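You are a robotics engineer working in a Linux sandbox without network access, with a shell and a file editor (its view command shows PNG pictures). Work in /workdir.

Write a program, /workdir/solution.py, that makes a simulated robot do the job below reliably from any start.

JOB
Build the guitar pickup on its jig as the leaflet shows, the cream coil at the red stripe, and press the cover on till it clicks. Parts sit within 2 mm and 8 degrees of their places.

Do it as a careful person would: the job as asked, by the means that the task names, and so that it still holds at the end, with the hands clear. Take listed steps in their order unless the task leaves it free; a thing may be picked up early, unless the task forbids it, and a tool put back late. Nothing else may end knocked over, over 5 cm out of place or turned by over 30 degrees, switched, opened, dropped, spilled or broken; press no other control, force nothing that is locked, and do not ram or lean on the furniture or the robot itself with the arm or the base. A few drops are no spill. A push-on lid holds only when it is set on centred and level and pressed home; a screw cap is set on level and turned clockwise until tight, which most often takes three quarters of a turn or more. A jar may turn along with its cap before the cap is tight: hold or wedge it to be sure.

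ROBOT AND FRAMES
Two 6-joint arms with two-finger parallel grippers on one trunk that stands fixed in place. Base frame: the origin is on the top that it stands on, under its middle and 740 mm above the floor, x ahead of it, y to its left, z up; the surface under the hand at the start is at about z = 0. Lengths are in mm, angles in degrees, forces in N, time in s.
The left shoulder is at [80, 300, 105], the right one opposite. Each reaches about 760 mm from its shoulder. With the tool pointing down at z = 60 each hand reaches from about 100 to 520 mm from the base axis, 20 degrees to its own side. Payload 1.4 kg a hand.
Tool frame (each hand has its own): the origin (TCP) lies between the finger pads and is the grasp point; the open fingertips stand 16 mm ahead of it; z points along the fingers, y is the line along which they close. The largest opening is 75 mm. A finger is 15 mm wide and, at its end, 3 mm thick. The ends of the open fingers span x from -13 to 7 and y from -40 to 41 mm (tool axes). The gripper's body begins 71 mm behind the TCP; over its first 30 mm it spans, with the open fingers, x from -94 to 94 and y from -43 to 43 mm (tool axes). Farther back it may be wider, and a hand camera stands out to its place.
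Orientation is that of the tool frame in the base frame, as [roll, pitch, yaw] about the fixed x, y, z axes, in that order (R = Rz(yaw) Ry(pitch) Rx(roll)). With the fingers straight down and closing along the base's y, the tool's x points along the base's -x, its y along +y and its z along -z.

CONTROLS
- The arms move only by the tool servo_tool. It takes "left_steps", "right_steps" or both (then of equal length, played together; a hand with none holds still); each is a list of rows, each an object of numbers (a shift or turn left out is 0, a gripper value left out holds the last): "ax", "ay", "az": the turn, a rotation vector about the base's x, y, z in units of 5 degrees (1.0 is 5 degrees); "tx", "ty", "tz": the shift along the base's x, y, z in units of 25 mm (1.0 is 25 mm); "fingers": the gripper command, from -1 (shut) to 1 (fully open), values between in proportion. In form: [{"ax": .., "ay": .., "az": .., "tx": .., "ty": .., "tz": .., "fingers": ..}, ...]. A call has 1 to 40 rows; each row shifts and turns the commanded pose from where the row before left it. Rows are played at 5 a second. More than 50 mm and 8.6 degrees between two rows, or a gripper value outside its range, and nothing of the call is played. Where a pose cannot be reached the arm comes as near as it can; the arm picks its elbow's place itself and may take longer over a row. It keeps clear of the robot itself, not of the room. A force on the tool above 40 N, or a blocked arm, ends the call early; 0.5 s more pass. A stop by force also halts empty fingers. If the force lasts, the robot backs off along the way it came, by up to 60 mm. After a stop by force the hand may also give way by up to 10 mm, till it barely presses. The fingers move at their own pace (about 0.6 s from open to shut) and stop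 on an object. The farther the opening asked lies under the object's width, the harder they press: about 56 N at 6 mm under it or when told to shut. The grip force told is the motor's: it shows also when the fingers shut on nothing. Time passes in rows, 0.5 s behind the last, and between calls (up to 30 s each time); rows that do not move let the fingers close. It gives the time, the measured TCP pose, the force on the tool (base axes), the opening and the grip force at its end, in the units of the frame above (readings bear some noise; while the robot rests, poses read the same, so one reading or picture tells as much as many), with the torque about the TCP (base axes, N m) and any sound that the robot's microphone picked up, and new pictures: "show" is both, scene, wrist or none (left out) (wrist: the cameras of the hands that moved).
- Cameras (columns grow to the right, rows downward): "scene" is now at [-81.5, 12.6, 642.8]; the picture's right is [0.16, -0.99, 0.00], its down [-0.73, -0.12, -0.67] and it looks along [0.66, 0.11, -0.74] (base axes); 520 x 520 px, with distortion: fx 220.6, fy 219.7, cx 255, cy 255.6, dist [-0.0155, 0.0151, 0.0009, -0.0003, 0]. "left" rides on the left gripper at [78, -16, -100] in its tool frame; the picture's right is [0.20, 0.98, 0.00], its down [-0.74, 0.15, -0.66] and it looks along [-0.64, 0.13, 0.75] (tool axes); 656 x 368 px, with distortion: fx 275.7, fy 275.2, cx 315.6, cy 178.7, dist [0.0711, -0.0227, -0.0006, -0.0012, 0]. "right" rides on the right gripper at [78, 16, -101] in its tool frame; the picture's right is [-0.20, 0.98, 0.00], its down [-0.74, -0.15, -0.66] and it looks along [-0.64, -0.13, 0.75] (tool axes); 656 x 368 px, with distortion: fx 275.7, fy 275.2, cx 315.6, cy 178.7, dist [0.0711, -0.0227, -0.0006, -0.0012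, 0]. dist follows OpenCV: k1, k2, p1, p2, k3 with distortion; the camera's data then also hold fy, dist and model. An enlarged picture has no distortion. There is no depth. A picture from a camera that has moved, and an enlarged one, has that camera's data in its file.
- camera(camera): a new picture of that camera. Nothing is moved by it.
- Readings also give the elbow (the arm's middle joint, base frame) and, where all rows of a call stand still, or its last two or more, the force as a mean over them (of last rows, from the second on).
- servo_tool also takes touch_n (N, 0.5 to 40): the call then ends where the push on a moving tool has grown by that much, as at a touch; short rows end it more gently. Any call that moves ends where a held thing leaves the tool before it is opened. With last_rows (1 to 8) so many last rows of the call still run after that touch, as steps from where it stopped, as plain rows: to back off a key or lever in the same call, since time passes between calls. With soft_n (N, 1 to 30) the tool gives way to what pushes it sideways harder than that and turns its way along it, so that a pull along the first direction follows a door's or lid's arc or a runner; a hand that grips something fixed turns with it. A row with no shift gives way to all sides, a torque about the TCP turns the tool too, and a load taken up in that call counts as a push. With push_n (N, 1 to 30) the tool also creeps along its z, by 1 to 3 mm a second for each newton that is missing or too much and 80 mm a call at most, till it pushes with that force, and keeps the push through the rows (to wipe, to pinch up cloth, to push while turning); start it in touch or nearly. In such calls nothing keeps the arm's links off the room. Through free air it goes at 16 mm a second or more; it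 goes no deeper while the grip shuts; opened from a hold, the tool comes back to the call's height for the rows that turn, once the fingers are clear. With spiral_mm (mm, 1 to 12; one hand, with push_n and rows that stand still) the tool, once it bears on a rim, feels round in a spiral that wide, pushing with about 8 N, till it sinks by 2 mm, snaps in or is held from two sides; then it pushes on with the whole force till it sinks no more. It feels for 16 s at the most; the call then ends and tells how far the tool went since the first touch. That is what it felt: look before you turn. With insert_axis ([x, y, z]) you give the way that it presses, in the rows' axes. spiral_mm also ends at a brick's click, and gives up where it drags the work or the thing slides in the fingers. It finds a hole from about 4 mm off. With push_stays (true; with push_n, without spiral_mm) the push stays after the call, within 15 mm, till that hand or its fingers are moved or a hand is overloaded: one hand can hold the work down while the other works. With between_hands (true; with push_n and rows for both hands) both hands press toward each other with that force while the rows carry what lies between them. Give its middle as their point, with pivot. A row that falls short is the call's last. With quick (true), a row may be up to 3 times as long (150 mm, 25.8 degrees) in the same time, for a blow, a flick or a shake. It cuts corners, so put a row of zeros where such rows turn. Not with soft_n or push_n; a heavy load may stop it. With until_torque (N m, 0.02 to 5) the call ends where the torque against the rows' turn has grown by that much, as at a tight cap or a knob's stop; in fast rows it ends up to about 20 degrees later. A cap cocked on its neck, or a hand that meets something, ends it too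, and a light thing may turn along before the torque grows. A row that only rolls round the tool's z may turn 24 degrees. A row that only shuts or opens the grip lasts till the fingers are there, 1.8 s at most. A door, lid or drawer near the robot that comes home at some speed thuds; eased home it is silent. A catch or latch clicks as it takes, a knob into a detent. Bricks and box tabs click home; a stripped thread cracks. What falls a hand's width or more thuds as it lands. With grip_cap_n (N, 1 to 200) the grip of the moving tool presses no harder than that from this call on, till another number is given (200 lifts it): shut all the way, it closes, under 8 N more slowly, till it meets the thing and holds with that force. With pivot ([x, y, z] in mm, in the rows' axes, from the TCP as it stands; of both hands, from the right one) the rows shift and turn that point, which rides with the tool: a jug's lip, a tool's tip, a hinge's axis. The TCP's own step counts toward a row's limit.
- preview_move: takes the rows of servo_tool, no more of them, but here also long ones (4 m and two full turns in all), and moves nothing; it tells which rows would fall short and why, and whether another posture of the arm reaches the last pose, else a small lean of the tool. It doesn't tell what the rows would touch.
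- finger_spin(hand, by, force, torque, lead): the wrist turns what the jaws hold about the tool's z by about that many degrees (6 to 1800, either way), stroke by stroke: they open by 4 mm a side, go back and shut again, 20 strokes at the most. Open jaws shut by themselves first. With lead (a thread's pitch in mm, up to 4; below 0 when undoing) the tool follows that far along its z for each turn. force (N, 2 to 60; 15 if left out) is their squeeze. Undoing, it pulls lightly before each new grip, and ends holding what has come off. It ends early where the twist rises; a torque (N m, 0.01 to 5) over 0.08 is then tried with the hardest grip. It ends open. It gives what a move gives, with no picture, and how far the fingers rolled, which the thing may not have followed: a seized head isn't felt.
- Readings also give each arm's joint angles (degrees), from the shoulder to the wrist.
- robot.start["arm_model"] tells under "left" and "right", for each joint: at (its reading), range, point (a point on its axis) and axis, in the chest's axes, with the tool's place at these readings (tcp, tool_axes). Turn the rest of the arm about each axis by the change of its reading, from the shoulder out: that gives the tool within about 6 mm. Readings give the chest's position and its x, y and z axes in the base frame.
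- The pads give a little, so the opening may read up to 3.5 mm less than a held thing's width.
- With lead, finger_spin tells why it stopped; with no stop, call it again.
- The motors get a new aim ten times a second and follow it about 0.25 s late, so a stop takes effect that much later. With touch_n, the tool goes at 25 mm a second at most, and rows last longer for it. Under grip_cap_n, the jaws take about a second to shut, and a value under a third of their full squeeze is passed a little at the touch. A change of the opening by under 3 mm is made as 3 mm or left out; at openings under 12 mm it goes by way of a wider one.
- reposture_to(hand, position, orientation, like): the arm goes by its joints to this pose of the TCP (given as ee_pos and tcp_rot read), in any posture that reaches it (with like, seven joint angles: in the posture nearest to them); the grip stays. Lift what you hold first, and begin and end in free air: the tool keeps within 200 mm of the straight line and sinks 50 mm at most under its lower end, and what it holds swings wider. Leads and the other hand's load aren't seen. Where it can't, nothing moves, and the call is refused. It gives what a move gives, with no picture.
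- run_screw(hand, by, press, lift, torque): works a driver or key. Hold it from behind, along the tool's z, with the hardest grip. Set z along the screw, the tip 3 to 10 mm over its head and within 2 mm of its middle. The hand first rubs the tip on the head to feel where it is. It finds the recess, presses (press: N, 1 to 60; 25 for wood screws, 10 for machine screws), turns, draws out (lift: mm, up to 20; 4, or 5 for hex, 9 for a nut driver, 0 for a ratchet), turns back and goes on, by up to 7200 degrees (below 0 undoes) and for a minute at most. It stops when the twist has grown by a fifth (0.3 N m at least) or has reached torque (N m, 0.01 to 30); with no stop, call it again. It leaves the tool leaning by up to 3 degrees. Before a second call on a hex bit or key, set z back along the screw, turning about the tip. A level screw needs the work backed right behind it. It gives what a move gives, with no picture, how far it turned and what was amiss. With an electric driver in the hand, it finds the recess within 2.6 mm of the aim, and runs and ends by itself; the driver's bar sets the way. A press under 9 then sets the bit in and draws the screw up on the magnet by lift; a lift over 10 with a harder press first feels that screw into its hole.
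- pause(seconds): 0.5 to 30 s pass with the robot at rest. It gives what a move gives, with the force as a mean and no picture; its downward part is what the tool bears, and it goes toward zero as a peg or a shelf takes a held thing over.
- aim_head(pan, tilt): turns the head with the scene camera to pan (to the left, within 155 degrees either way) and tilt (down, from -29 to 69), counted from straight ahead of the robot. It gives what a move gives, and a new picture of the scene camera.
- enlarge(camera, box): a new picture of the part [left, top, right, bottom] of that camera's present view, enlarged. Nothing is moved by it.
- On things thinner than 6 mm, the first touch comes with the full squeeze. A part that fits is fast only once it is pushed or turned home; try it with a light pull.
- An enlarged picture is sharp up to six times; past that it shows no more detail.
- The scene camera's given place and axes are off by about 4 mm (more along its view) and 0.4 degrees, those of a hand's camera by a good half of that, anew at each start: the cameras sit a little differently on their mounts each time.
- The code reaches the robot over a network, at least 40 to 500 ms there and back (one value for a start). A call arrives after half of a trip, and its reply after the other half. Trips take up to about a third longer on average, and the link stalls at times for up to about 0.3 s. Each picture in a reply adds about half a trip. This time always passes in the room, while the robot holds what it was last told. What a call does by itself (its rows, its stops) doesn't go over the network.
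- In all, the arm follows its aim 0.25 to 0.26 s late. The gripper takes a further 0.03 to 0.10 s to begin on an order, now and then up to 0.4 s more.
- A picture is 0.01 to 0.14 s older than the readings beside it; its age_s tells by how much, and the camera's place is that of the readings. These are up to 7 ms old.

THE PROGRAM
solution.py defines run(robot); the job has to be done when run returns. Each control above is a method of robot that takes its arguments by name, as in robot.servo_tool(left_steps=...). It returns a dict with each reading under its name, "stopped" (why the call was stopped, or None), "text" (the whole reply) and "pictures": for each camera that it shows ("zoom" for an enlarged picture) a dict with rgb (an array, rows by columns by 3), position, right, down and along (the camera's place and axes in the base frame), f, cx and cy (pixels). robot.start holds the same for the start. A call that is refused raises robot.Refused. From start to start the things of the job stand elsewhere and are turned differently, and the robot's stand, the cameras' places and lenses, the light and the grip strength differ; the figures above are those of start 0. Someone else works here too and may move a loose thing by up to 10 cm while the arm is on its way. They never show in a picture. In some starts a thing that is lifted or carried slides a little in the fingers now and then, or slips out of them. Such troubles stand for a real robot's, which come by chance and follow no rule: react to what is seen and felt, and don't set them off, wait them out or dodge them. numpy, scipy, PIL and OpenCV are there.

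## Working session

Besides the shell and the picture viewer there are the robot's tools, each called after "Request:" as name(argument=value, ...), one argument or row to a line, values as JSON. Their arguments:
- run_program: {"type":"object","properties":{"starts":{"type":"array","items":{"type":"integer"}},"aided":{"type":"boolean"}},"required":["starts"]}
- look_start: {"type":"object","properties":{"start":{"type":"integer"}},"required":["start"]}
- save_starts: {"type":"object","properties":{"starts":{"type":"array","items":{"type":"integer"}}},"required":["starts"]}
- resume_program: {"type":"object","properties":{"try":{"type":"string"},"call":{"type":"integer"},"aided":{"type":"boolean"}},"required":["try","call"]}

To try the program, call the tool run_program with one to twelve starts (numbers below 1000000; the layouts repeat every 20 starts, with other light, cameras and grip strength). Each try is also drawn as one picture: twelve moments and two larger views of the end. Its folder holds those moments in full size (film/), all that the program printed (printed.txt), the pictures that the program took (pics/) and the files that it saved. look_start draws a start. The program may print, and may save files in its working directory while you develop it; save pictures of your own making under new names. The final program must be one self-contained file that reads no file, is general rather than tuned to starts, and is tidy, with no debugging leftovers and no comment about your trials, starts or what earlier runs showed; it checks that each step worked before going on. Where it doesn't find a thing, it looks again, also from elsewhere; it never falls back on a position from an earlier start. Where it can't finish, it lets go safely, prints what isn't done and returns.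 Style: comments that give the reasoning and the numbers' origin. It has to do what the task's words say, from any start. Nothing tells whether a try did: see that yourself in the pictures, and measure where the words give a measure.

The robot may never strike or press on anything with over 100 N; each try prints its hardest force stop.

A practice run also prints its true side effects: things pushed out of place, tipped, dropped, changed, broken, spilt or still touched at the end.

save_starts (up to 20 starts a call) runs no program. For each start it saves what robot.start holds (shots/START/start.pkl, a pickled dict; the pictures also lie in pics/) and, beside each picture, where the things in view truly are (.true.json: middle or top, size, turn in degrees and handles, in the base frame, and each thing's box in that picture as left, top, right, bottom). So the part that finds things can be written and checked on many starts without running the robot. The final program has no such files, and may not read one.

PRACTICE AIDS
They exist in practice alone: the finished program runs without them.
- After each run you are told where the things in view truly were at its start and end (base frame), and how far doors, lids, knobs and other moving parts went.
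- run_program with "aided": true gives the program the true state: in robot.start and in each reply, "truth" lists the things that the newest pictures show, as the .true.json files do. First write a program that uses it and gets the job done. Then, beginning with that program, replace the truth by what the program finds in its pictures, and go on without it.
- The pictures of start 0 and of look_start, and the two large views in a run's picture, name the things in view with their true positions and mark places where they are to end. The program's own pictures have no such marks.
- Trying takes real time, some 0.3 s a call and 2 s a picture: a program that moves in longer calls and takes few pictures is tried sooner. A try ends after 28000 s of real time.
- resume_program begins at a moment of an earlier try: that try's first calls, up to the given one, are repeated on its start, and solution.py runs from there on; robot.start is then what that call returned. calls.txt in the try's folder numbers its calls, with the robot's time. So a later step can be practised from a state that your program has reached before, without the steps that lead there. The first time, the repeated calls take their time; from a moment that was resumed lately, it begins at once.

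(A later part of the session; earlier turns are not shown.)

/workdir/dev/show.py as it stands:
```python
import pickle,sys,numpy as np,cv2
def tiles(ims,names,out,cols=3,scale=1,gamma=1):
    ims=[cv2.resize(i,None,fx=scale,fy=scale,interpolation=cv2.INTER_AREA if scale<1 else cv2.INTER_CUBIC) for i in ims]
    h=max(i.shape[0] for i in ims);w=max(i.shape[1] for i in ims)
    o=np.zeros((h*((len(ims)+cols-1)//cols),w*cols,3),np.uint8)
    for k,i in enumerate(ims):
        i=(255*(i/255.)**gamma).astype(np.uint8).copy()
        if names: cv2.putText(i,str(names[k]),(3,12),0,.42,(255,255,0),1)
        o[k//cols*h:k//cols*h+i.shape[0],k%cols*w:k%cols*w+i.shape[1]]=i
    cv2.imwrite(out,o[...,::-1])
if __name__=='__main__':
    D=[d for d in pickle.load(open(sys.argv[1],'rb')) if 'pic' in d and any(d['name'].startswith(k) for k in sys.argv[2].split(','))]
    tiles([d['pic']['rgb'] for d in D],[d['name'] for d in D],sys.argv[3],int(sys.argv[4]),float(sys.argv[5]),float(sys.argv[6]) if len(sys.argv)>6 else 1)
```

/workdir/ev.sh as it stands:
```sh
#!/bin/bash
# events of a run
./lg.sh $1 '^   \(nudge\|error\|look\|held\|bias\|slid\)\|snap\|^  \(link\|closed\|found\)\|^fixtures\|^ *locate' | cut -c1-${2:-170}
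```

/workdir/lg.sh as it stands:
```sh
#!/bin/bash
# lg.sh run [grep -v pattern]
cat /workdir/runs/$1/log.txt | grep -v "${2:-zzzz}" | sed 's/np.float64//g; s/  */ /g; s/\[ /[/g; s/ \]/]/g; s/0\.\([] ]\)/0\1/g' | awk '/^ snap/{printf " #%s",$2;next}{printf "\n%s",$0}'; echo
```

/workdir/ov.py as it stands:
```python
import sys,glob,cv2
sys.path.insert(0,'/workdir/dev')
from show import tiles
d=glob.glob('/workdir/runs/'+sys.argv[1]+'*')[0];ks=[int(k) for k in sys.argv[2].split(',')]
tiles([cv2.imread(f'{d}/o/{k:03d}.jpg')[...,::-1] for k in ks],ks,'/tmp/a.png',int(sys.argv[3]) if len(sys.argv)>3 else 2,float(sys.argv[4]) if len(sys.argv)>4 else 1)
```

```bash
cd /workdir; for s in 3 17; do echo "#### $s"; ./ev.sh 031_start$s 190 | awk '/== 5 black coil try 0/,0' | grep -v '^MAP\|^SWEEP.*\[\]' | head -48; done
```

```text
#### 3
== 5 black coil try 0 call 170 t 266.1 cpu 40
grip bobbin [192.41 126.99 8.66] [-0 1. 0] False right cost 0.6 66.7 73.7 tool [0.05 1. -0 -0.14 0.01 -0.99]
ASIDE [200 -70 10.1] [0 -0.65 0.76]
STOPPED stopped in row 24 (right hand): the held thing left the tool; the commanded pose is now the measured one 11.9 [0.2, 0.0, 1.1] [-0.19 0.55 -0.28 0.01 -0.12 0.37]
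TROUBLE stopped in row 24 (right hand): the held thing left the tool; the commanded pose is now the measured one call 185
== 5 black coil try 1 call 185 t 296.5 cpu 43
 PLACED [-0.62 0.69 1.64 -1.58 -3.4 -0.77] 0.42
grip bobbin [262.67 41.19 20.63] [0 1. -0] False left cost 0.6 66.7 73.7 tool [1. -0 0 0 0.14 -0.99]
 revised False [0 0 0 0 0 0] []
== 5 black coil try 2 call 205 t 342.1 cpu 57
SEARCH 1
SWEEP [301.5 236.26 15.] [('black', array([275.32, 231.67, 20.65]), (0.46))]
grip bobbin [275.32 231.67 20.65] [0 1. 0] False left cost 0.6 66.7 73.7 tool [1. -0 0 0 0.14 -0.99]
 revised False [0 0 0 0 0 0] []
== 5 black coil try 3 call 220 t 370.2 cpu 65
SEARCH 1
SWEEP [301.5 236.26 15.] [('black', array([264.98, 231.62, 20.65]), (0.47))]
grip bobbin [264.98 231.62 20.65] [0 1. 0] False left cost 0.6 66.7 73.7 tool [1. -0 0 0 0.14 -0.99]
 revised False [0 0 0 0 0 0] []
== 5 black coil try 4 call 235 t 398.6 cpu 72
SEARCH 1
SWEEP [301.5 236.26 15.] [('black', array([274.75, 231.69, 20.68]), (0.47))]
grip bobbin [274.75 231.69 20.68] [0 1. 0] False left cost 0.6 66.7 73.7 tool [1. -0 0 0 0.14 -0.99]
 revised False [0 0 0 0 0 0] []
== 5 black coil try 5 call 250 t 427.1 cpu 80
SEARCH 1
SWEEP [301.5 236.26 15.] [('black', array([272.68, 231.65, 20.66]), (0.46))]
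grip bobbin [272.68 231.65 20.66] [0 1. 0] False left cost 0.6 66.7 73.7 tool [1. -0 0 0 0.14 -0.99]
 revised False [0 0 0 0 0 0] []
== 5 black coil try 6 call 265 t 455.2 cpu 87
SEARCH 1
SWEEP [301.5 236.26 15.] [('black', array([274.47, 231.66, 20.65]), (0.47))]
grip bobbin [274.47 231.66 20.65] [0 1. 0] False left cost 0.6 66.7 73.7 tool [1. -0 0 0 0.14 -0.99]
 revised False [0 0 0 0 0 0] []
== 5 black coil try 7 call 280 t 484.1 cpu 95
SEARCH 1
SWEEP [301.5 236.26 15.] [('black', array([275.15, 231.67, 20.67]), (0.46))]
grip bobbin [275.15 231.67 20.67] [0 1. 0] False left cost 0.6 66.7 73.7 tool [1. -0 0 0 0.14 -0.99]
 revised False [0 0 0 0 0 0] []
== 5 black coil try 8 call 295 t 512.8 cpu 103
SEARCH 1
SWEEP [301.5 236.26 15.] [('black', array([269.65, 231.65, 20.67]), (0.48))]
grip bobbin [269.65 231.65 20.67] [0 1. 0] False left cost 0.6 66.7 73.7 tool [1. -0 0 0 0.14 -0.99]
 revised False [0 0 0 0 0 0] []
== 5 black coil try 9 call 310 t 541.9 cpu 112
SEARCH 1
SWEEP [301.5 236.26 15.] [('black', array([271.08, 231.64, 20.68]), (0.47))]
grip bobbin [271.08 231.64 20.68] [0 1. 0] False left cost 0.6 66.7 73.7 tool [1. -0 0 0 0.14 -0.99]
#### 17
== 5 black coil try 0 call 174 t 241.1 cpu 40
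grip bobbin [154.78 180.72 8.65] [-0 1. 0] False left cost 0.0 66.7 73.7 tool [-0.12 0.99 -0 0 -0 -1.]
TROUBLE the part is no longer there call 180
== 5 black coil try 1 call 180 t 256.3 cpu 42
grip bobbin [288.44 40.84 20.65] [0 1. -0] False left cost 0.0 66.7 73.7 tool [1. 0 0 0 0 -1.]
 revised False [0 0 0 0 0 0] []
== 5 black coil try 2 call 196 t 283.5 cpu 55
SEARCH 0
grip bobbin [215.08 40.81 20.65] [0 1. -0] False left cost 0.0 66.7 73.7 tool [1. -0 0 0 0 -1.]
 revised False [0 0 0 0 0 0] []
== 5 black coil try 3 call 212 t 311.2 cpu 67
SEARCH 1
FOLDED [-7, 28]
SEARCH 2
grip bobbin [209.22 40.76 20.65] [0 1. -0] False left cost 0.0 66.7 73.7 tool [1. -0 0 0 0 -1.]
 revised False [0 0 0 0 0 0] []
== 5 black coil try 4 call 255 t 382.0 cpu 96
grip bobbin [246.24 -8.6 22.31] [-0 1. 0] False left cost 0.0 66.7 73.7 tool [1. 0 -0 -0 -0 -1.]
 revised False [0 0 0 0 0 0] []
== 5 black coil try 5 call 258 t 387.6 cpu 99
SEARCH 3
SWEEP [259.25 335.8 15.] [('black', array([347.91, 329.42, 8.67]), (0.53))]
grip bobbin [347.91 329.42 8.67] [-0 1. 0] False left cost 1.9 11.04 18.04 tool [-0.05 1. -0 -0 -0 -1.]
 revised True [-16.98 -1.68 0.01 0.02 0 -4.22] [('black', (0.55), np.float32(0.63))]
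TROUBLE the part is no longer there call 300
== 5 black coil try 6 call 300 t 496.1 cpu 116
grip bobbin [204.51 40.74 20.65] [0 1. -0] False right cost 0.6 66.7 73.7 tool [-1. -0 -0 0 -0.14 -0.99]
 revised False [0 0 0 0 0 0] []
== 5 black coil try 7 call 316 t 520.4 cpu 128
SEARCH 3
SWEEP [364.19 -168.75 15.] [('black', array([438.19, -159.86, 10.06]), (0.54))]
TROUBLE no grip takes the black coil call 344
== 5 black coil try 8 call 344 t 589.7 cpu 143
SEARCH 3
SWEEP [359.25 335.8 15.] [('black', array([314.33, 324.04, 8.65]), (0.47))]
grip bobbin [314.33 324.04 8.65] [0 1. -0] False left cost 1.0 66.7 73.7 tool [0.99 0.11 0 -0 0 -1.]
 revised False [0 0 0 0 0 0] []
== 5 black coil try 9 call 409 t 740.4 cpu 174
SEARCH 3
 POOR coil_board 0.08/14
SWEEP [359.25 -64.2 15.] [('black', array([417.38, -65.33, 8.66]), (0.46))]
grip bobbin [417.38 -65.33 8.66] [-0 1. 0] False left cost 3.6 66.7 73.7 tool [0.19 -0.98 0 0.49 0.1 -0.87]
FOLDED [-28, -1, 34]
 revised False [0 0 0 0 0 0] []
== 5 black coil try 10 call 471 t 906.5 cpu 200
SEARCH 3
SWEEP [359.25 335.8 15.] [('black', array([314.46, 325.46, 8.66]), (0.5))]
grip bobbin [314.46 325.46 8.66] [-0 1. 0] False left cost 1.6 66.7 73.7 tool [1. 0.04 -0 -0.01 0.14 -0.99]
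```

```bash
cd /workdir; ./lg.sh 031_start3 '^   nudge' | awk '/== 5 black coil try 0/,/try 2/' | cut -c1-170 | head -50;  ./lg.sh 031_start17 '^   nudge' | awk '/== 5 black coil try 0/,/try 2/' | cut -c1-170 | head -30
```

```text
== 5 black coil try 0 call 170 t 266.1 cpu 40
grip bobbin [192.41 126.99 8.66] [-0 1. 0] False right cost 0.6 66.7 73.7 tool [0.05 1. -0 -0.14 0.01 -0.99]
 look 0 dbias [-0.12 0.45 -0.39 0.38 0.4 -0.19] jig 0.77/166 pole_board 0.89/21 coil_board 0.90/263 baseplate 0.74/94 bobbin 0.79/319 bobbin 0.77/321 sd [0.27 0.25 0.34]
 bias right [65. 38. 61. 72. 84. 70] [-0.51 1.33 -0.81 1.54 -0.79 -3.19] #72
 look 280 dbias [-0.01 0.01 0.03 -0 0.01 0.03] coil_board 0.78/78 bobbin 0.91/321 sd [0.5 0.39 0.56] #73
 found bobbin [0.03 -0.13 0.01 -0.04 0.13 0.01] 0.91
 error [-2. 1.91 -0 0.8 -0.71] h 75.0 miss 3.10
 error [-0.5 -0.19 -0.55 0.01 -0.67] h 23.6 miss 0.68
 look 280 dbias [0 0.03 -0 -0.03 0.03 0.04] coil_board 0.75/45 bobbin 0.89/321 sd [0.35 0.44 0.29] #74
 error [-0.19 -0.1 -0.6 0.14 -0.64] h 23.0 miss 0.39
 look 280 dbias [-0.09 0.12 -0.16 0.04 0.07 0.05] coil_board 0.82/34 bobbin 0.90/319 sd [0.28 0.5 0.24] #75
 error [-0.54 -0.42 -0.57 0.26 -0.51] h -1.8 miss 0.29
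 closed 65.5 66.7
 look 200 dbias [0.02 0.05 -0.07 0.01 0.07 0.07] coil_board 0.79/22 bobbin 0.92/299 sd [0.27 0.36 0.24] #76
 link [0.7 0.2 -1.9 0.19 0.29 0.52] 0.92
ASIDE [200 -70 10.1] [0 -0.65 0.76]
 held [0.09 -0.06 0.15 0.05 -0.17 0.05] 0.85 299
 look 0 dbias [0.53 -0.66 1.52 -0.99 -0.58 -0.26] jig 0.69/217 coil_board 0.81/322 baseplate 0.69/133 bobbin 0.77/323 sd [0.43 0.25 0.27]
 bias right [65. -49. 156. 9. 103. 18.] [-0.06 0.87 0.5 0.57 -1.2 -3.26] #77
 error [-5.52 -27.12 -5.53 1.4 -1.11] h 101.6 miss 13.84
STOPPED stopped in row 24 (right hand): the held thing left the tool; the commanded pose is now the measured one 11.9 [0.2, 0.0, 1.1] [-0.19 0.55 -0.28 0.01 -0.12 0.37]
TROUBLE stopped in row 24 (right hand): the held thing left the tool; the commanded pose is now the measured one call 185
== 5 black coil try 1 call 185 t 296.5 cpu 43
fixtures jig 0.78/228 pole_board 0.89/447 coil_board 0.80/365 [-0 -0 -1.13 0.02 -0.08 -0]
MAP bob0.46 co 0.79 pog0.80 pog0.80 pog0.74 pog0.68 pos0.63 pog0.63 pos0.61 pos0.61 pos0.59 pos0.57 pog0.56 pos0.53 pos0.42 #78
 look 0 dbias [-0.14 0.03 -1.03 0.7 0.04 0.5] jig 0.80/212 pole_board 0.88/55 coil_board 0.93/183 baseplate 0.75/134 bobbin 0.87/312 bobbin 0.33/320 sd [0.23 0.16 0.18]
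 bias right [44. 23. 82. 73. 91. 4.] [-0.2 0.9 -0.53 1.27 -1.16 -2.76] #79
 look 200 dbias [0 0.03 -0.04 0.05 0.01 -0.05] jig 0.80/213 coil_board 0.82/35 baseplate 0.74/146 sd [0.27 0.19 0.22] #80
 locate [0.12 0.28 0.07 0.02 -0.07 0.2] 0.29
 locate [-0.23 -0.28 1.53 -0.05 -13.25 -0.01] 0.33
 locate [-0.39 -0.24 0.99 -0.57 8.4 -0.23] 0.39
 locate [-0.18 0.19 2.48 -0.42 -19.85 -0.01] 0.38
 locate [-0.32 -0.21 2.16 -0.18 23.74 0.08] 0.34
 locate [-0.62 0.69 1.64 -1.58 -3.4 -0.77] 0.42
 locate [-0.27 0.01 1.67 -4.06 -3.98 -0.46] 0.29
 locate [-1.64 0.28 3.5 2.23 9.24 1.32] 0.39
 locate [-0.85 0.82 3.73 -7.23 -0.2 -0.13] 0.25 #81
 PLACED [-0.62 0.69 1.64 -1.58 -3.4 -0.77] 0.42
grip bobbin [262.67 41.19 20.63] [0 1. -0] False left cost 0.6 66.7 73.7 tool [1. -0 0 0 0.14 -0.99]
 look 0 dbias [0.16 -0.08 -0.27 0.14 -0.25 0.15] jig 0.69/221 pole_board 0.90/209 coil_board 0.96/128 baseplate 0.62/147 bobbin 0.77/322 bobbin 0.29/288 sd [0.24 0.17 0.3
 bias left [59. 18. 90 67. 93. -32.] [0.44 -0.2 0.93 0.39 1.16 1.06] #82
 look 280 dbias [0.09 0.06 0.03 -0.01 0.08 0.04] jig 0.64/89 coil_board 0.88/77 bobbin 0.22/288 sd [0.26 0.2 0.25] #83
 revised False [0 0 0 0 0 0] [] #84
== 5 black coil try 2 call 205 t 342.1 cpu 57
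== 5 black coil try 0 call 174 t 241.1 cpu 40
grip bobbin [154.78 180.72 8.65] [-0 1. 0] False left cost 0.0 66.7 73.7 tool [-0.12 0.99 -0 0 -0 -1.]
 look 0 dbias [-0.26 -0.67 0.85 -1.1 -0.54 -0.51] jig 0.79/151 pole_board 0.73/28 coil_board 0.86/330 baseplate 0.72/145 bobbin 0.79/320 bobbin 0.75/320 sd [0.29 0.27 0.3
 bias left [41. -54. 143. 59. 92. 52.] [-1.82 0.29 0.49 -0.87 -2.02 -4.87] #72
 look 280 dbias [-0.23 0.06 0.13 -0.22 -0.16 -0.29] coil_board 0.81/144 bobbin 0.85/320 sd [0.22 0.29 0.25] #73
 found bobbin [0.01 -0.21 0.18 0.04 0.21 0.02] 0.85
 error [-32.44 28.43 6.91 7.57 0.15] h 87.9 miss 47.93
 error [-0.07 -3.34 0.15 0.39 0.46] h 41.8 miss 3.72
 error [1.46 -0.61 0.93 0.17 0.62] h 24.4 miss 1.78
 look 280 dbias [0.14 0.06 -0.19 0.11 0.72 0.22] coil_board 0.81/63 bobbin 0.13/319 sd [0.39 0.36 0.47] #74
TROUBLE the part is no longer there call 180
== 5 black coil try 1 call 180 t 256.3 cpu 42
fixtures jig 0.79/214 pole_board 0.91/447 coil_board 0.81/365 [0 -0 -0.18 0.25 0.03 -0]
MAP bob0.46 co 0.72 pog0.74 pog0.74 pog0.73 pog0.70 pos0.67 pog0.63 pos0.61 pos0.58 pos0.58 pog0.52 pos0.49 pos0.45 pos0.42 pos0.42 #75
grip bobbin [288.44 40.84 20.65] [0 1. -0] False left cost 0.0 66.7 73.7 tool [1. 0 0 0 0 -1.]
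 look 0 dbias [0.64 0.33 -0.54 1.03 -0.01 0.8] jig 0.81/125 pole_board 0.92/188 coil_board 0.95/78 baseplate 0.74/148 bobbin 0.83/227 bobbin 0.24/288 sd [0.32 0.21 0.33]
 bias left [55. 14. 94. 61. 91. -32.] [-1.28 0.75 -0.12 0.05 -1.47 -4.14] #76
 look 280 dbias [0.07 0.1 -0.02 0 0.08 0.06] jig 0.73/134 coil_board 0.90/64 bobbin 0.19/289 sd [0.28 0.19 0.27] #77
 revised False [0 0 0 0 0 0] [] #78
== 5 black coil try 2 call 196 t 283.5 cpu 55
```

```bash
cd /workdir; rm -f /tmp/a.png; python3 ov.py 031_start17 72,73,74,76 2 0.9; cp /tmp/a.png /tmp/b.png; rm /tmp/a.png; python3 ov.py 031_start3 76,77 2 0.9; cp /tmp/a.png /tmp/c.png; python3 - <<'E'
import cv2,numpy as np
a=cv2.imread('/tmp/b.png');b=cv2.imread('/tmp/c.png');cv2.imwrite('/tmp/a.png',np.vstack([a,b]))
E
grep -n . runs/031_start3/calls.txt | sed -n 180,187p | cut -c1-250
```

```text
180:180 284.1 s servo_tool
181:181 284.5 s enlarge
182:182 289.5 s servo_tool
183:183 289.8 s enlarge
184:184 295.5 s servo_tool
185:185 296.5 s reposture_to
186:186 305.0 s servo_tool
187:187 306.2 s aim_head
```

View /tmp/a.png

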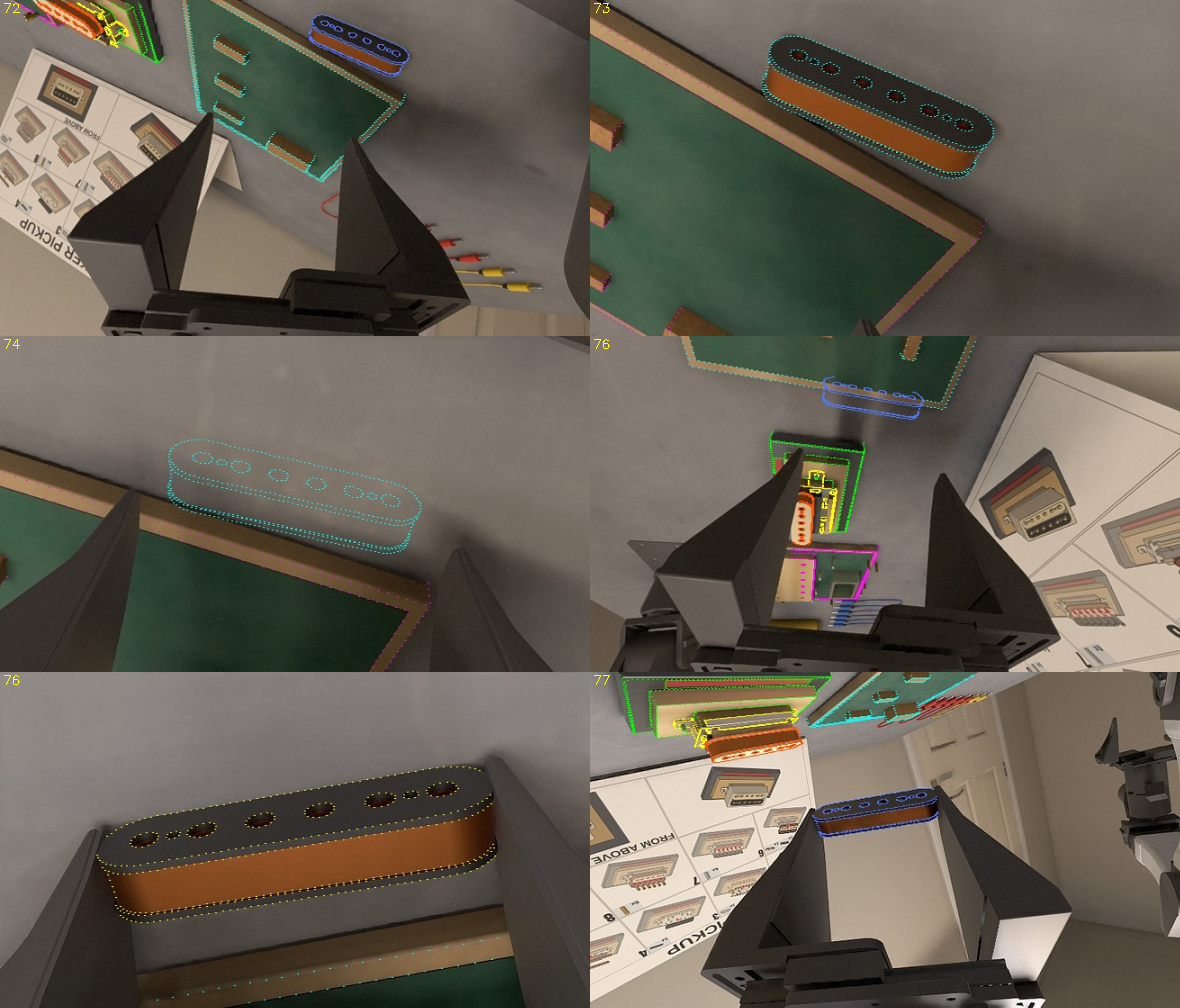

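```bash
cd /workdir; rm -f /tmp/a.png; python3 - <<'E'
import cv2,numpy as np
a=cv2.imread('runs/031_start17/o/075.jpg');b=cv2.imread('runs/031_start3/o/078.jpg');print(a.shape)
cv2.imwrite('/tmp/a.png',cv2.resize(np.vstack([a,b]),None,fx=.7,fy=.7,interpolation=cv2.INTER_AREA))
E
for s in 2 10 16 19; do echo "#### $s"; ./ev.sh 031_start$s 150 | awk '/== 5 black coil try 0/,0' | grep -v '^MAP\|^SWEEP.*\[\]\|^ *filling\|^ revised True\|^grip pole.*True\|^ PLACED' | awk '/^== /{if($0 ~ /try 0/){printf "[%s t%s] ",$2,$(NF-2);next}}{print}' | head -60; done
```

```text
(840, 1960, 3)
#### 2
[5 t269.7] NO GRIP; inspecting [154.38 322.2 8.67]
== 5 black coil try 1 call 156 t 275.8 cpu 41
grip bobbin [154.38 322.53 8.69] [-0 1. 0] False left cost 7.7 11.04 18.04 tool [-0.99 0.12 -0 -0.07 -0.57 -0.82]
ASIDE [390 30 8.95] [0 1. 0]
 POOR jig 0.36/174 pole_board 0.82/6 baseplate 0.50/186
== 5 black coil try 2 call 193 t 343.5 cpu 48
grip bobbin [390.3 28.1 8.65] [0 1. 0] False right cost 0.6 66.7 73.7 tool [-0.71 -0.71 -0 0.1 -0.1 -0.99]
FOLDED [4, 50]
ASIDE [390 30 10.1] [0 -0.65 0.76]
== 5 black coil try 3 call 221 t 399.6 cpu 52
grip bobbin [387.73 30.07 5.52] [0 -0 1.] True left cost 0.0 66.7 73.7 tool [1. 0 0 0 -0 -1.]
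FOLDED [-6, 33]
[6 t455.9] [7 t507.4] NO GRIP; inspecting [179.62 -23.94 2.38]
== 7 silver pole try 1 call 289 t 525.3 cpu 68
 revised False [0 0 0 0 0 0] []
== 7 silver pole try 2 call 293 t 545.6 cpu 74
[8 t595.5]  SLID
[9 t659.7]  SLID
 SLID
TROUBLE the part is not to be seen in its place call 404
== 9 silver pole try 1 call 404 t 726.5 cpu 94
 SLID
[10 t825.7] NO GRIP; inspecting [394.91 -178.2 2.38]
 revised False [0 0 0 0 0 0] []
== 10 silver pole try 1 call 465 t 836.3 cpu 115
 revised False [0 0 0 0 0 0] []
== 10 silver pole try 2 call 469 t 852.8 cpu 118
NO GRIP; inspecting [403.84 -158.84 2.38]
 revised False [0 0 0 0 0 0] []
== 10 silver pole try 3 call 473 t 871.0 cpu 123
SEARCH 0
 revised False [0 0 0 0 0 0] []
== 10 silver pole try 4 call 491 t 901.9 cpu 133
SEARCH 1
SWEEP [255.01 -128.71 15.] [('gold', array([291.5 , -124.83, 21.01]), (0.75)), ('gold', array([279.54, -100.75, 21.]), (0.73)), ('gold', array([261.41
SWEEP [155.01 -128.71 15.] [('gold', array([172.7 , -161.57, 21.01]), (0.61))]
SWEEP [255.01 -228.71 15.] [('gold', array([288.6 , -206.66, 21.]), (0.78)), ('gold', array([295.65, -180.67, 21.]), (0.73))]
SWEEP [155.01 -28.71 15.] [('silver', array([180.9 , -23.81, 2.39]), (0.58))]
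 revised False [0 0 0 0 0 0] []
== 10 silver pole try 5 call 517 t 966.2 cpu 147
SEARCH 1
SWEEP [255.01 -128.71 15.] [('gold', array([279.55, -100.77, 21.]), (0.76)), ('gold', array([291.56, -124.78, 21.01]), (0.75)), ('gold', array([261.31
SWEEP [155.01 -128.71 15.] [('gold', array([172.68, -161.53, 21.01]), (0.63))]
SWEEP [255.01 -228.71 15.] [('gold', array([288.54, -206.72, 20.99]), (0.76)), ('gold', array([295.63, -180.64, 21.01]), (0.75))]
SWEEP [155.01 -28.71 15.] [('silver', array([180.96, -23.87, 2.39]), (0.59))]
 revised False [0 0 0 0 0 0] []
== 10 silver pole try 6 call 543 t 1032.4 cpu 161
SEARCH 1
SWEEP [255.01 -128.71 15.] [('gold', array([291.55, -124.77, 21.]), (0.73)), ('gold', array([279.67, -100.74, 21.01]), (0.73)), ('gold', array([261.37
SWEEP [155.01 -128.71 15.] [('gold', array([172.69, -161.54, 21.01]), (0.61))]
SWEEP [255.01 -228.71 15.] [('gold', array([288.53, -206.71, 21.]), (0.76)), ('gold', array([295.62, -180.67, 21.]), (0.73)), ('silver', array([320.48
 revised False [0 0 0 0 0 0] [('silver', (0.51), np.float32(0.07))]
== 10 silver pole try 7 call 556 t 1064.8 cpu 169
 revised False [0 0 0 0 0 0] []
== 10 silver pole try 8 call 559 t 1072.1 cpu 173
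SEARCH 1
SWEEP [255.01 -128.71 15.] [('gold', array([279.58, -100.75, 21.]), (0.75)), ('gold', array([291.55, -124.77, 21.01]), (0.73)), ('gold', array([261.48
SWEEP [155.01 -128.71 15.] [('gold', array([172.68, -161.64, 21.01]), (0.63))]
SWEEP [255.01 -228.71 15.] [('gold', array([288.52, -206.67, 21.]), (0.76)), ('gold', array([295.69, -180.66, 21.]), (0.75))]
SWEEP [155.01 -28.71 15.] [('silver', array([180.96, -23.88, 2.38]), (0.59))]
#### 10
[5 t287.2] grip bobbin [409.34 75.5 8.63] [-0 1. 0] False left cost 1.2 11.04 18.04 tool [0.99 0.14 0 0 0 -1.]
ASIDE [200 -60 10.1] [0 0.65 0.76]
== 5 black coil try 1 call 206 t 327.0 cpu 47
grip bobbin [200.68 -59.23 5.52] [-0 0 1.] True right cost 0.0 66.7 73.7 tool [-0.71 0.7 0 0 0 -1.]
[6 t372.9] [7 t408.8] [8 t443.7] [9 t499.2] NO GRIP; inspecting [304.82 -428.71 2.39]
== 9 silver pole try 1 call 318 t 505.4 cpu 70
REPLAN
== 9 silver pole try 2 call 321 t 512.0 cpu 72
[10 t552.4] [11 t589.0] grip pole [300.99 -428.38 2.38] [-0 1. 0] False right cost 3.0 18.0 25.0 tool [0.98 0.2 0 0 0 -1.]
ASIDE [300.4 -429.41 2.35] [0.2 0.87 -0.44]
== 11 silver pole try 1 call 390 t 625.6 cpu 86
NO GRIP; inspecting [298.65 -429.8 2.38]
 revised False [0 0 0 0 0 0] [('gold', (0.61), np.float32(1.41))]
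== 11 silver pole try 2 call 393 t 632.0 cpu 90
SEARCH 0
FIXTURE MOVED [1.44 -0.18 0 -0 -0 0.54]
NO GRIP; inspecting [304.49 -428.66 2.38]
== 11 silver pole try 3 call 410 t 651.6 cpu 98
 revised False [0 0 0 0 0 0] [('gold', (0.57), np.float32(1.46))]
== 11 silver pole try 4 call 413 t 658.0 cpu 99
SEARCH 1
SWEEP [306.67 -325.84 15.] [('gold', array([322.62, -291.63, 21.]), (0.77)), ('gold', array([338.79, -361.45, 21.01]), (0.75))]
SWEEP [206.67 -325.84 15.] [('gold', array([210.91, -333.93, 9.]), (0.7)), ('gold', array([227.7 , -280.85, 21.]), (0.56))]
SWEEP [306.67 -425.84 15.] [('gold', array([313.29, -398.79, 21.01]), (0.59)), ('silver', array([303.47, -428.89, 2.38]), (0.45))]
grip pole [303.47 -428.89 2.38] [0 1. -0] False right cost 2.0 18.0 25.0 tool [1. 0.1 -0 -0 -0 -1.]
AGAIN
TROUBLE the part is no longer there call 455
== 11 silver pole try 5 call 455 t 720.1 cpu 106
SEARCH 1
SWEEP [306.67 -325.84 15.] [('gold', array([322.61, -291.64, 21.]), (0.76)), ('gold', array([338.75, -361.43, 21.01]), (0.75))]
SWEEP [206.67 -325.84 15.] [('gold', array([210.77, -334.22, 8.99]), (0.7)), ('gold', array([227.69, -280.87, 21.01]), (0.56))]
SWEEP [306.67 -425.84 15.] [('gold', array([313.23, -398.77, 21.01]), (0.55)), ('silver', array([316.37, -495.28, 2.39]), (0.55))]
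 revised False [0 0 0 0 0 0] []
== 11 silver pole try 6 call 481 t 757.9 cpu 120
SEARCH 1
SWEEP [306.67 -325.84 15.] [('gold', array([322.6 , -291.63, 21.]), (0.78)), ('gold', array([338.8 , -361.45, 21.01]), (0.74))]
SWEEP [206.67 -325.84 15.] [('gold', array([210.76, -334.23, 8.99]), (0.74)), ('gold', array([227.72, -280.89, 21.01]), (0.59))]
SWEEP [306.67 -425.84 15.] [('gold', array([313.27, -398.72, 21.01]), (0.55)), ('silver', array([316.31, -495.32, 2.39]), (0.54))]
 revised False [0 0 0 0 0 0] []
== 11 silver pole try 7 call 493 t 782.7 cpu 131
SEARCH 1
SWEEP [306.67 -325.84 15.] [('gold', array([322.63, -291.58, 21.]), (0.77)), ('gold', array([338.78, -361.42, 21.01]), (0.74))]
CRASH Traceback (most recent call last):
 File "solution.py", line 7, in run
 try: lib.run(robot)
 ~~~~~~~^^^^^^^
 File "/workdir/dev/src/j_run.py", line 5, in run
 job.build()
 ~~~~~~~~~^^
 File "/workdir/dev/src/i_job.py", line 590, in build
 self.fill(seat)
 ~~~~~~~~~^^^^^^
 File "/workdir/dev/src/i_job.py", line 530, in fill
 part, grip, direct = self.choose(seat)
 ~~~~~~~~~~~^^^^^^
 File "/workdir/dev/src/i_job.py", line 516, in choose
 parts = self.table.intruders()[:1] or self.source(seat)
 ~~~~~~~~~~~^^^^^^
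 File "/workdir/dev/src/i_job.py", line 506, in source
 seat.searches -= not self.sweep(seat, cells)
#### 16
[5 t611.0] grip bobbin [162.5 192.86 8.67] [-0 1. 0] False left cost 3.1 11.04 18.04 tool [0.98 0.19 0 -0.05 0.27 -0.96]
ASIDE [380 -20 10.1] [0 -0.65 0.76]
== 5 black coil try 1 call 372 t 668.5 cpu 96
grip bobbin [383.02 -29.04 5.52] [0 0 1.] True right cost 0.0 66.7 73.7 tool [-0.7 -0.71 0 -0 0 -1.]
FOLDED [5, 40]
 POOR jig 0.21/26
[6 t727.3] [7 t770.3] [8 t826.5] [9 t886.7] [10 t935.9] grip pole [299.94 -168.71 2.38] [0 1. 0] False right cost 0.0 4.76 11.76 tool [-1. -0.01 0 0 -0 -1.]
ASIDE [170 -70 2.68] [0 1. 0]
== 10 silver pole try 1 call 545 t 980.2 cpu 136
NO GRIP; inspecting [169.94 -70.5 2.38]
== 10 silver pole try 2 call 548 t 988.7 cpu 141
 revised False [0 0 0 0 0 0] []
== 10 silver pole try 3 call 551 t 999.0 cpu 146
grip pole [245.35 -169.55 2.38] [0 1. -0] False right cost 0.0 4.76 11.76 tool [-1. -0.01 0 -0 0 -1.]
ASIDE [170 -70 2.68] [0 1. 0]
== 10 silver pole try 4 call 581 t 1058.0 cpu 151
NO GRIP; inspecting [168.94 -68.18 2.38]
== 10 silver pole try 5 call 584 t 1065.0 cpu 155
LENIENT 0.8
[11 t1124.6] NO GRIP; inspecting [419.09 -325.42 2.38]
 revised False [0 0 0 0 0 0] []
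== 11 silver pole try 1 call 620 t 1131.8 cpu 165
grip pole [351.45 -408.32 2.36] [0 1. -0] False right cost 1.0 4.76 11.76 tool [0.71 0.71 0 -0 0 -1.]
 revised False [0 0 0 0 0 0] []
== 11 silver pole try 2 call 623 t 1138.1 cpu 167
SEARCH 0
 revised False [0 0 0 0 0 0] []
== 11 silver pole try 3 call 639 t 1163.4 cpu 175
NO GRIP; inspecting [342.55 -234.55 2.37]
 revised False [0 0 0 0 0 0] [('gold', (0.67), np.float32(1.27))]
== 11 silver pole try 4 call 642 t 1170.4 cpu 177
SEARCH 1
SWEEP [252.6 -274.08 15.] [('gold', array([281.94, -256.97, 21.]), (0.77)), ('gold', array([266.05, -289.07, 20.99]), (0.76)), ('gold', array([256.86,
SWEEP [252.6 -174.08 15.] [('gold', array([218.04, -171.8 , 9.]), (0.75)), ('silver', array([196.07, -170.63, 9.]), (0.69))]
== 11 silver pole try 5 call 657 t 1198.7 cpu 185
SEARCH 1
SWEEP [252.6 -274.08 15.] [('gold', array([281.95, -257. , 21.]), (0.77)), ('gold', array([266.09, -289.08, 21.]), (0.74)), ('gold', array([256.84, -2
SWEEP [252.6 -174.08 15.] [('gold', array([218.06, -171.84, 9.]), (0.75)), ('gold', array([196.1 , -170.71, 9.]), (0.68))]
SWEEP [352.6 -274.08 15.] [('gold', array([330.54, -216.65, 21.01]), (0.67))]
SWEEP [152.6 -174.08 15.] [('gold', array([195.4 , -171.01, 9.01]), (0.69))]
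SWEEP [352.6 -374.08 15.] [('silver', array([328.38, -387.79, 44.15]), (0.53))]
 revised False [0 0 0 0 0 0] []
== 11 silver pole try 6 call 684 t 1252.8 cpu 196
SEARCH 1
SWEEP [252.6 -274.08 15.] [('gold', array([281.92, -256.98, 21.01]), (0.77)), ('gold', array([266.06, -289.05, 21.]), (0.75)), ('gold', array([256.98,
SWEEP [252.6 -174.08 15.] [('gold', array([218.05, -171.78, 9.]), (0.77)), ('silver', array([196.07, -170.63, 9.]), (0.69))]
== 11 silver pole try 7 call 699 t 1282.6 cpu 204
SEARCH 1
SWEEP [252.6 -274.08 15.] [('gold', array([281.92, -256.96, 21.01]), (0.77)), ('gold', array([266.07, -289.1 , 21.]), (0.76)), ('gold', array([256.96,
SWEEP [252.6 -174.08 15.] [('gold', array([218.05, -171.82, 9.]), (0.78)), ('silver', array([196.08, -170.66, 9.]), (0.68))]
== 11 silver pole try 8 call 714 t 1312.8 cpu 211
SEARCH 1
SWEEP [252.6 -274.08 15.] [('gold', array([281.93, -256.99, 21.]), (0.78)), ('gold', array([266.07, -289.09, 21.]), (0.73)), ('gold', array([256.79, -
SWEEP [252.6 -174.08 15.] [('gold', array([218.06, -171.81, 9.]), (0.78)), ('silver', array([196.05, -170.62, 9.]), (0.69))]
== 11 silver pole try 9 call 729 t 1343.2 cpu 218
SEARCH 1
SWEEP [252.6 -274.08 15.] [('gold', array([281.93, -256.97, 21.]), (0.76)), ('gold', array([266.09, -289.07, 21.]), (0.73)), ('gold', array([256.91, -
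SWEEP [252.6 -374.08 15.] [('silver', array([318.14, -349.83, 14.38]), (0.62))]
grip pole [318.14 -349.83 14.38] [-0 1. 0] False right cost 3.2 4.76 11.76 tool [-0.68 0.73 -0 0.42 0.39 -0.82]
 revised False [0 0 0 0 0 0] []
#### 19
[5 t318.2] grip bobbin [410.51 103.35 8.65] [-0 1. 0] False right cost 0.6 66.7 73.7 tool [-0.15 -0.99 0 0.14 -0.02 -0.99]
AGAIN
ASIDE [200 -120 10.1] [0 -0.65 0.76]
== 5 black coil try 1 call 224 t 403.4 cpu 47
grip bobbin [198.63 -118.37 5.52] [-0 -0 1.] True right cost 0.0 66.7 73.7 tool [-0.01 1. 0 -0 -0 -1.]
AGAIN
[6 t470.0] [7 t519.9] [8 t569.9] [9 t609.6] [10 t660.4] [11 t708.6] [12 t758.5] [13 t799.7] [14 t836.9] [15 t889.5] NOT IN
NOT IN
NOT IN
TROUBLE the part does not go in call 573
== 15 gold pole try 1 call 573 t 978.0 cpu 101
ASIDE [220 -120 9.3] [0 0 1.]
FIXTURE MOVED [2.41 0.14 0 -0 -0 0.06]
[16 t1086.4] NO GRIP; inspecting [236.19 -211.2 2.38]
== 16 gold pole try 1 call 644 t 1096.5 cpu 122
TROUBLE the fingers have not closed on the part call 659
== 16 gold pole try 2 call 659 t 1133.3 cpu 132
NO GRIP; inspecting [233.37 -379.8 20.7]
== 16 gold pole try 3 call 675 t 1159.5 cpu 140
[17 t1210.2] NO GRIP; inspecting [473.77 -295.4 2.38]
 revised False [0 0 0 0 0 0] []
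== 17 gold pole try 1 call 705 t 1215.5 cpu 148
NO GRIP; inspecting [471.74 -229.32 2.38]
 revised False [0 0 0 0 0 0] []
== 17 gold pole try 2 call 708 t 1221.7 cpu 150
SEARCH 0
NO GRIP; inspecting [473.04 -271.86 2.38]
 revised False [0 0 0 0 0 0] []
== 17 gold pole try 3 call 724 t 1247.5 cpu 156
NO GRIP; inspecting [471.52 -222.36 2.39]
 revised False [0 0 0 0 0 0] []
== 17 gold pole try 4 call 727 t 1253.0 cpu 158
SEARCH 1
SEARCH 2
NO GRIP; inspecting [117.26 -208.02 2.38]
== 17 gold pole try 5 call 770 t 1333.5 cpu 176
grip pole [116.94 -207.98 2.39] [-0 1. -0] False right cost 4.6 18.0 25.0 tool [-0.26 0.96 0 -0.48 -0.13 -0.87]
WATCHDOG WATCHDOG 771 calls 1500 s accept(part, seat) or not grip or direct and not seat.takes(part):
 ~~~~~~~~~~~~^^^^^^^^^^^
 File "/workdir/dev/src/i_job.py", line 169, in confirm
 self.look(arm)
 ~~~~~~~~~^^^^^
 File "/workdir/dev/src/i_job.py", line 95, in look
 view = self.view = arm.picture(points, least)
 ~~~~~~~~~~~^^^^^^^^^^^^^^^
 File "/workdir/dev/src/d_arm.py", line 237, in picture
 view = View(self.robot.enlarge(camera=self.hand, box=self.lens.box(points, least))["pictures"]["zoom"])
 ~~~~~~~~~~~~~~~~~~^^^^^^^^^^^^^^^^^^^^^^^^^^^^^^^^^^^^^^^^^^^^^^^^^^^^
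 File "/workdir/dev/lib.py", line 51, in f
 if s.n>1800 or time.time()-s.t0>LIMIT: raise Watchdog('WATCHDOG %d calls %d s'%(s.n,time.time()-s.t0))
 ^^^^^^^^^^^^^^^^^^^^^^^^^^^^^^^^^^^^^^^^^^^^^^^^^^^^^^^^^^^^^^^
lib.Watchdog: WATCHDOG 771 calls 1500 s
```

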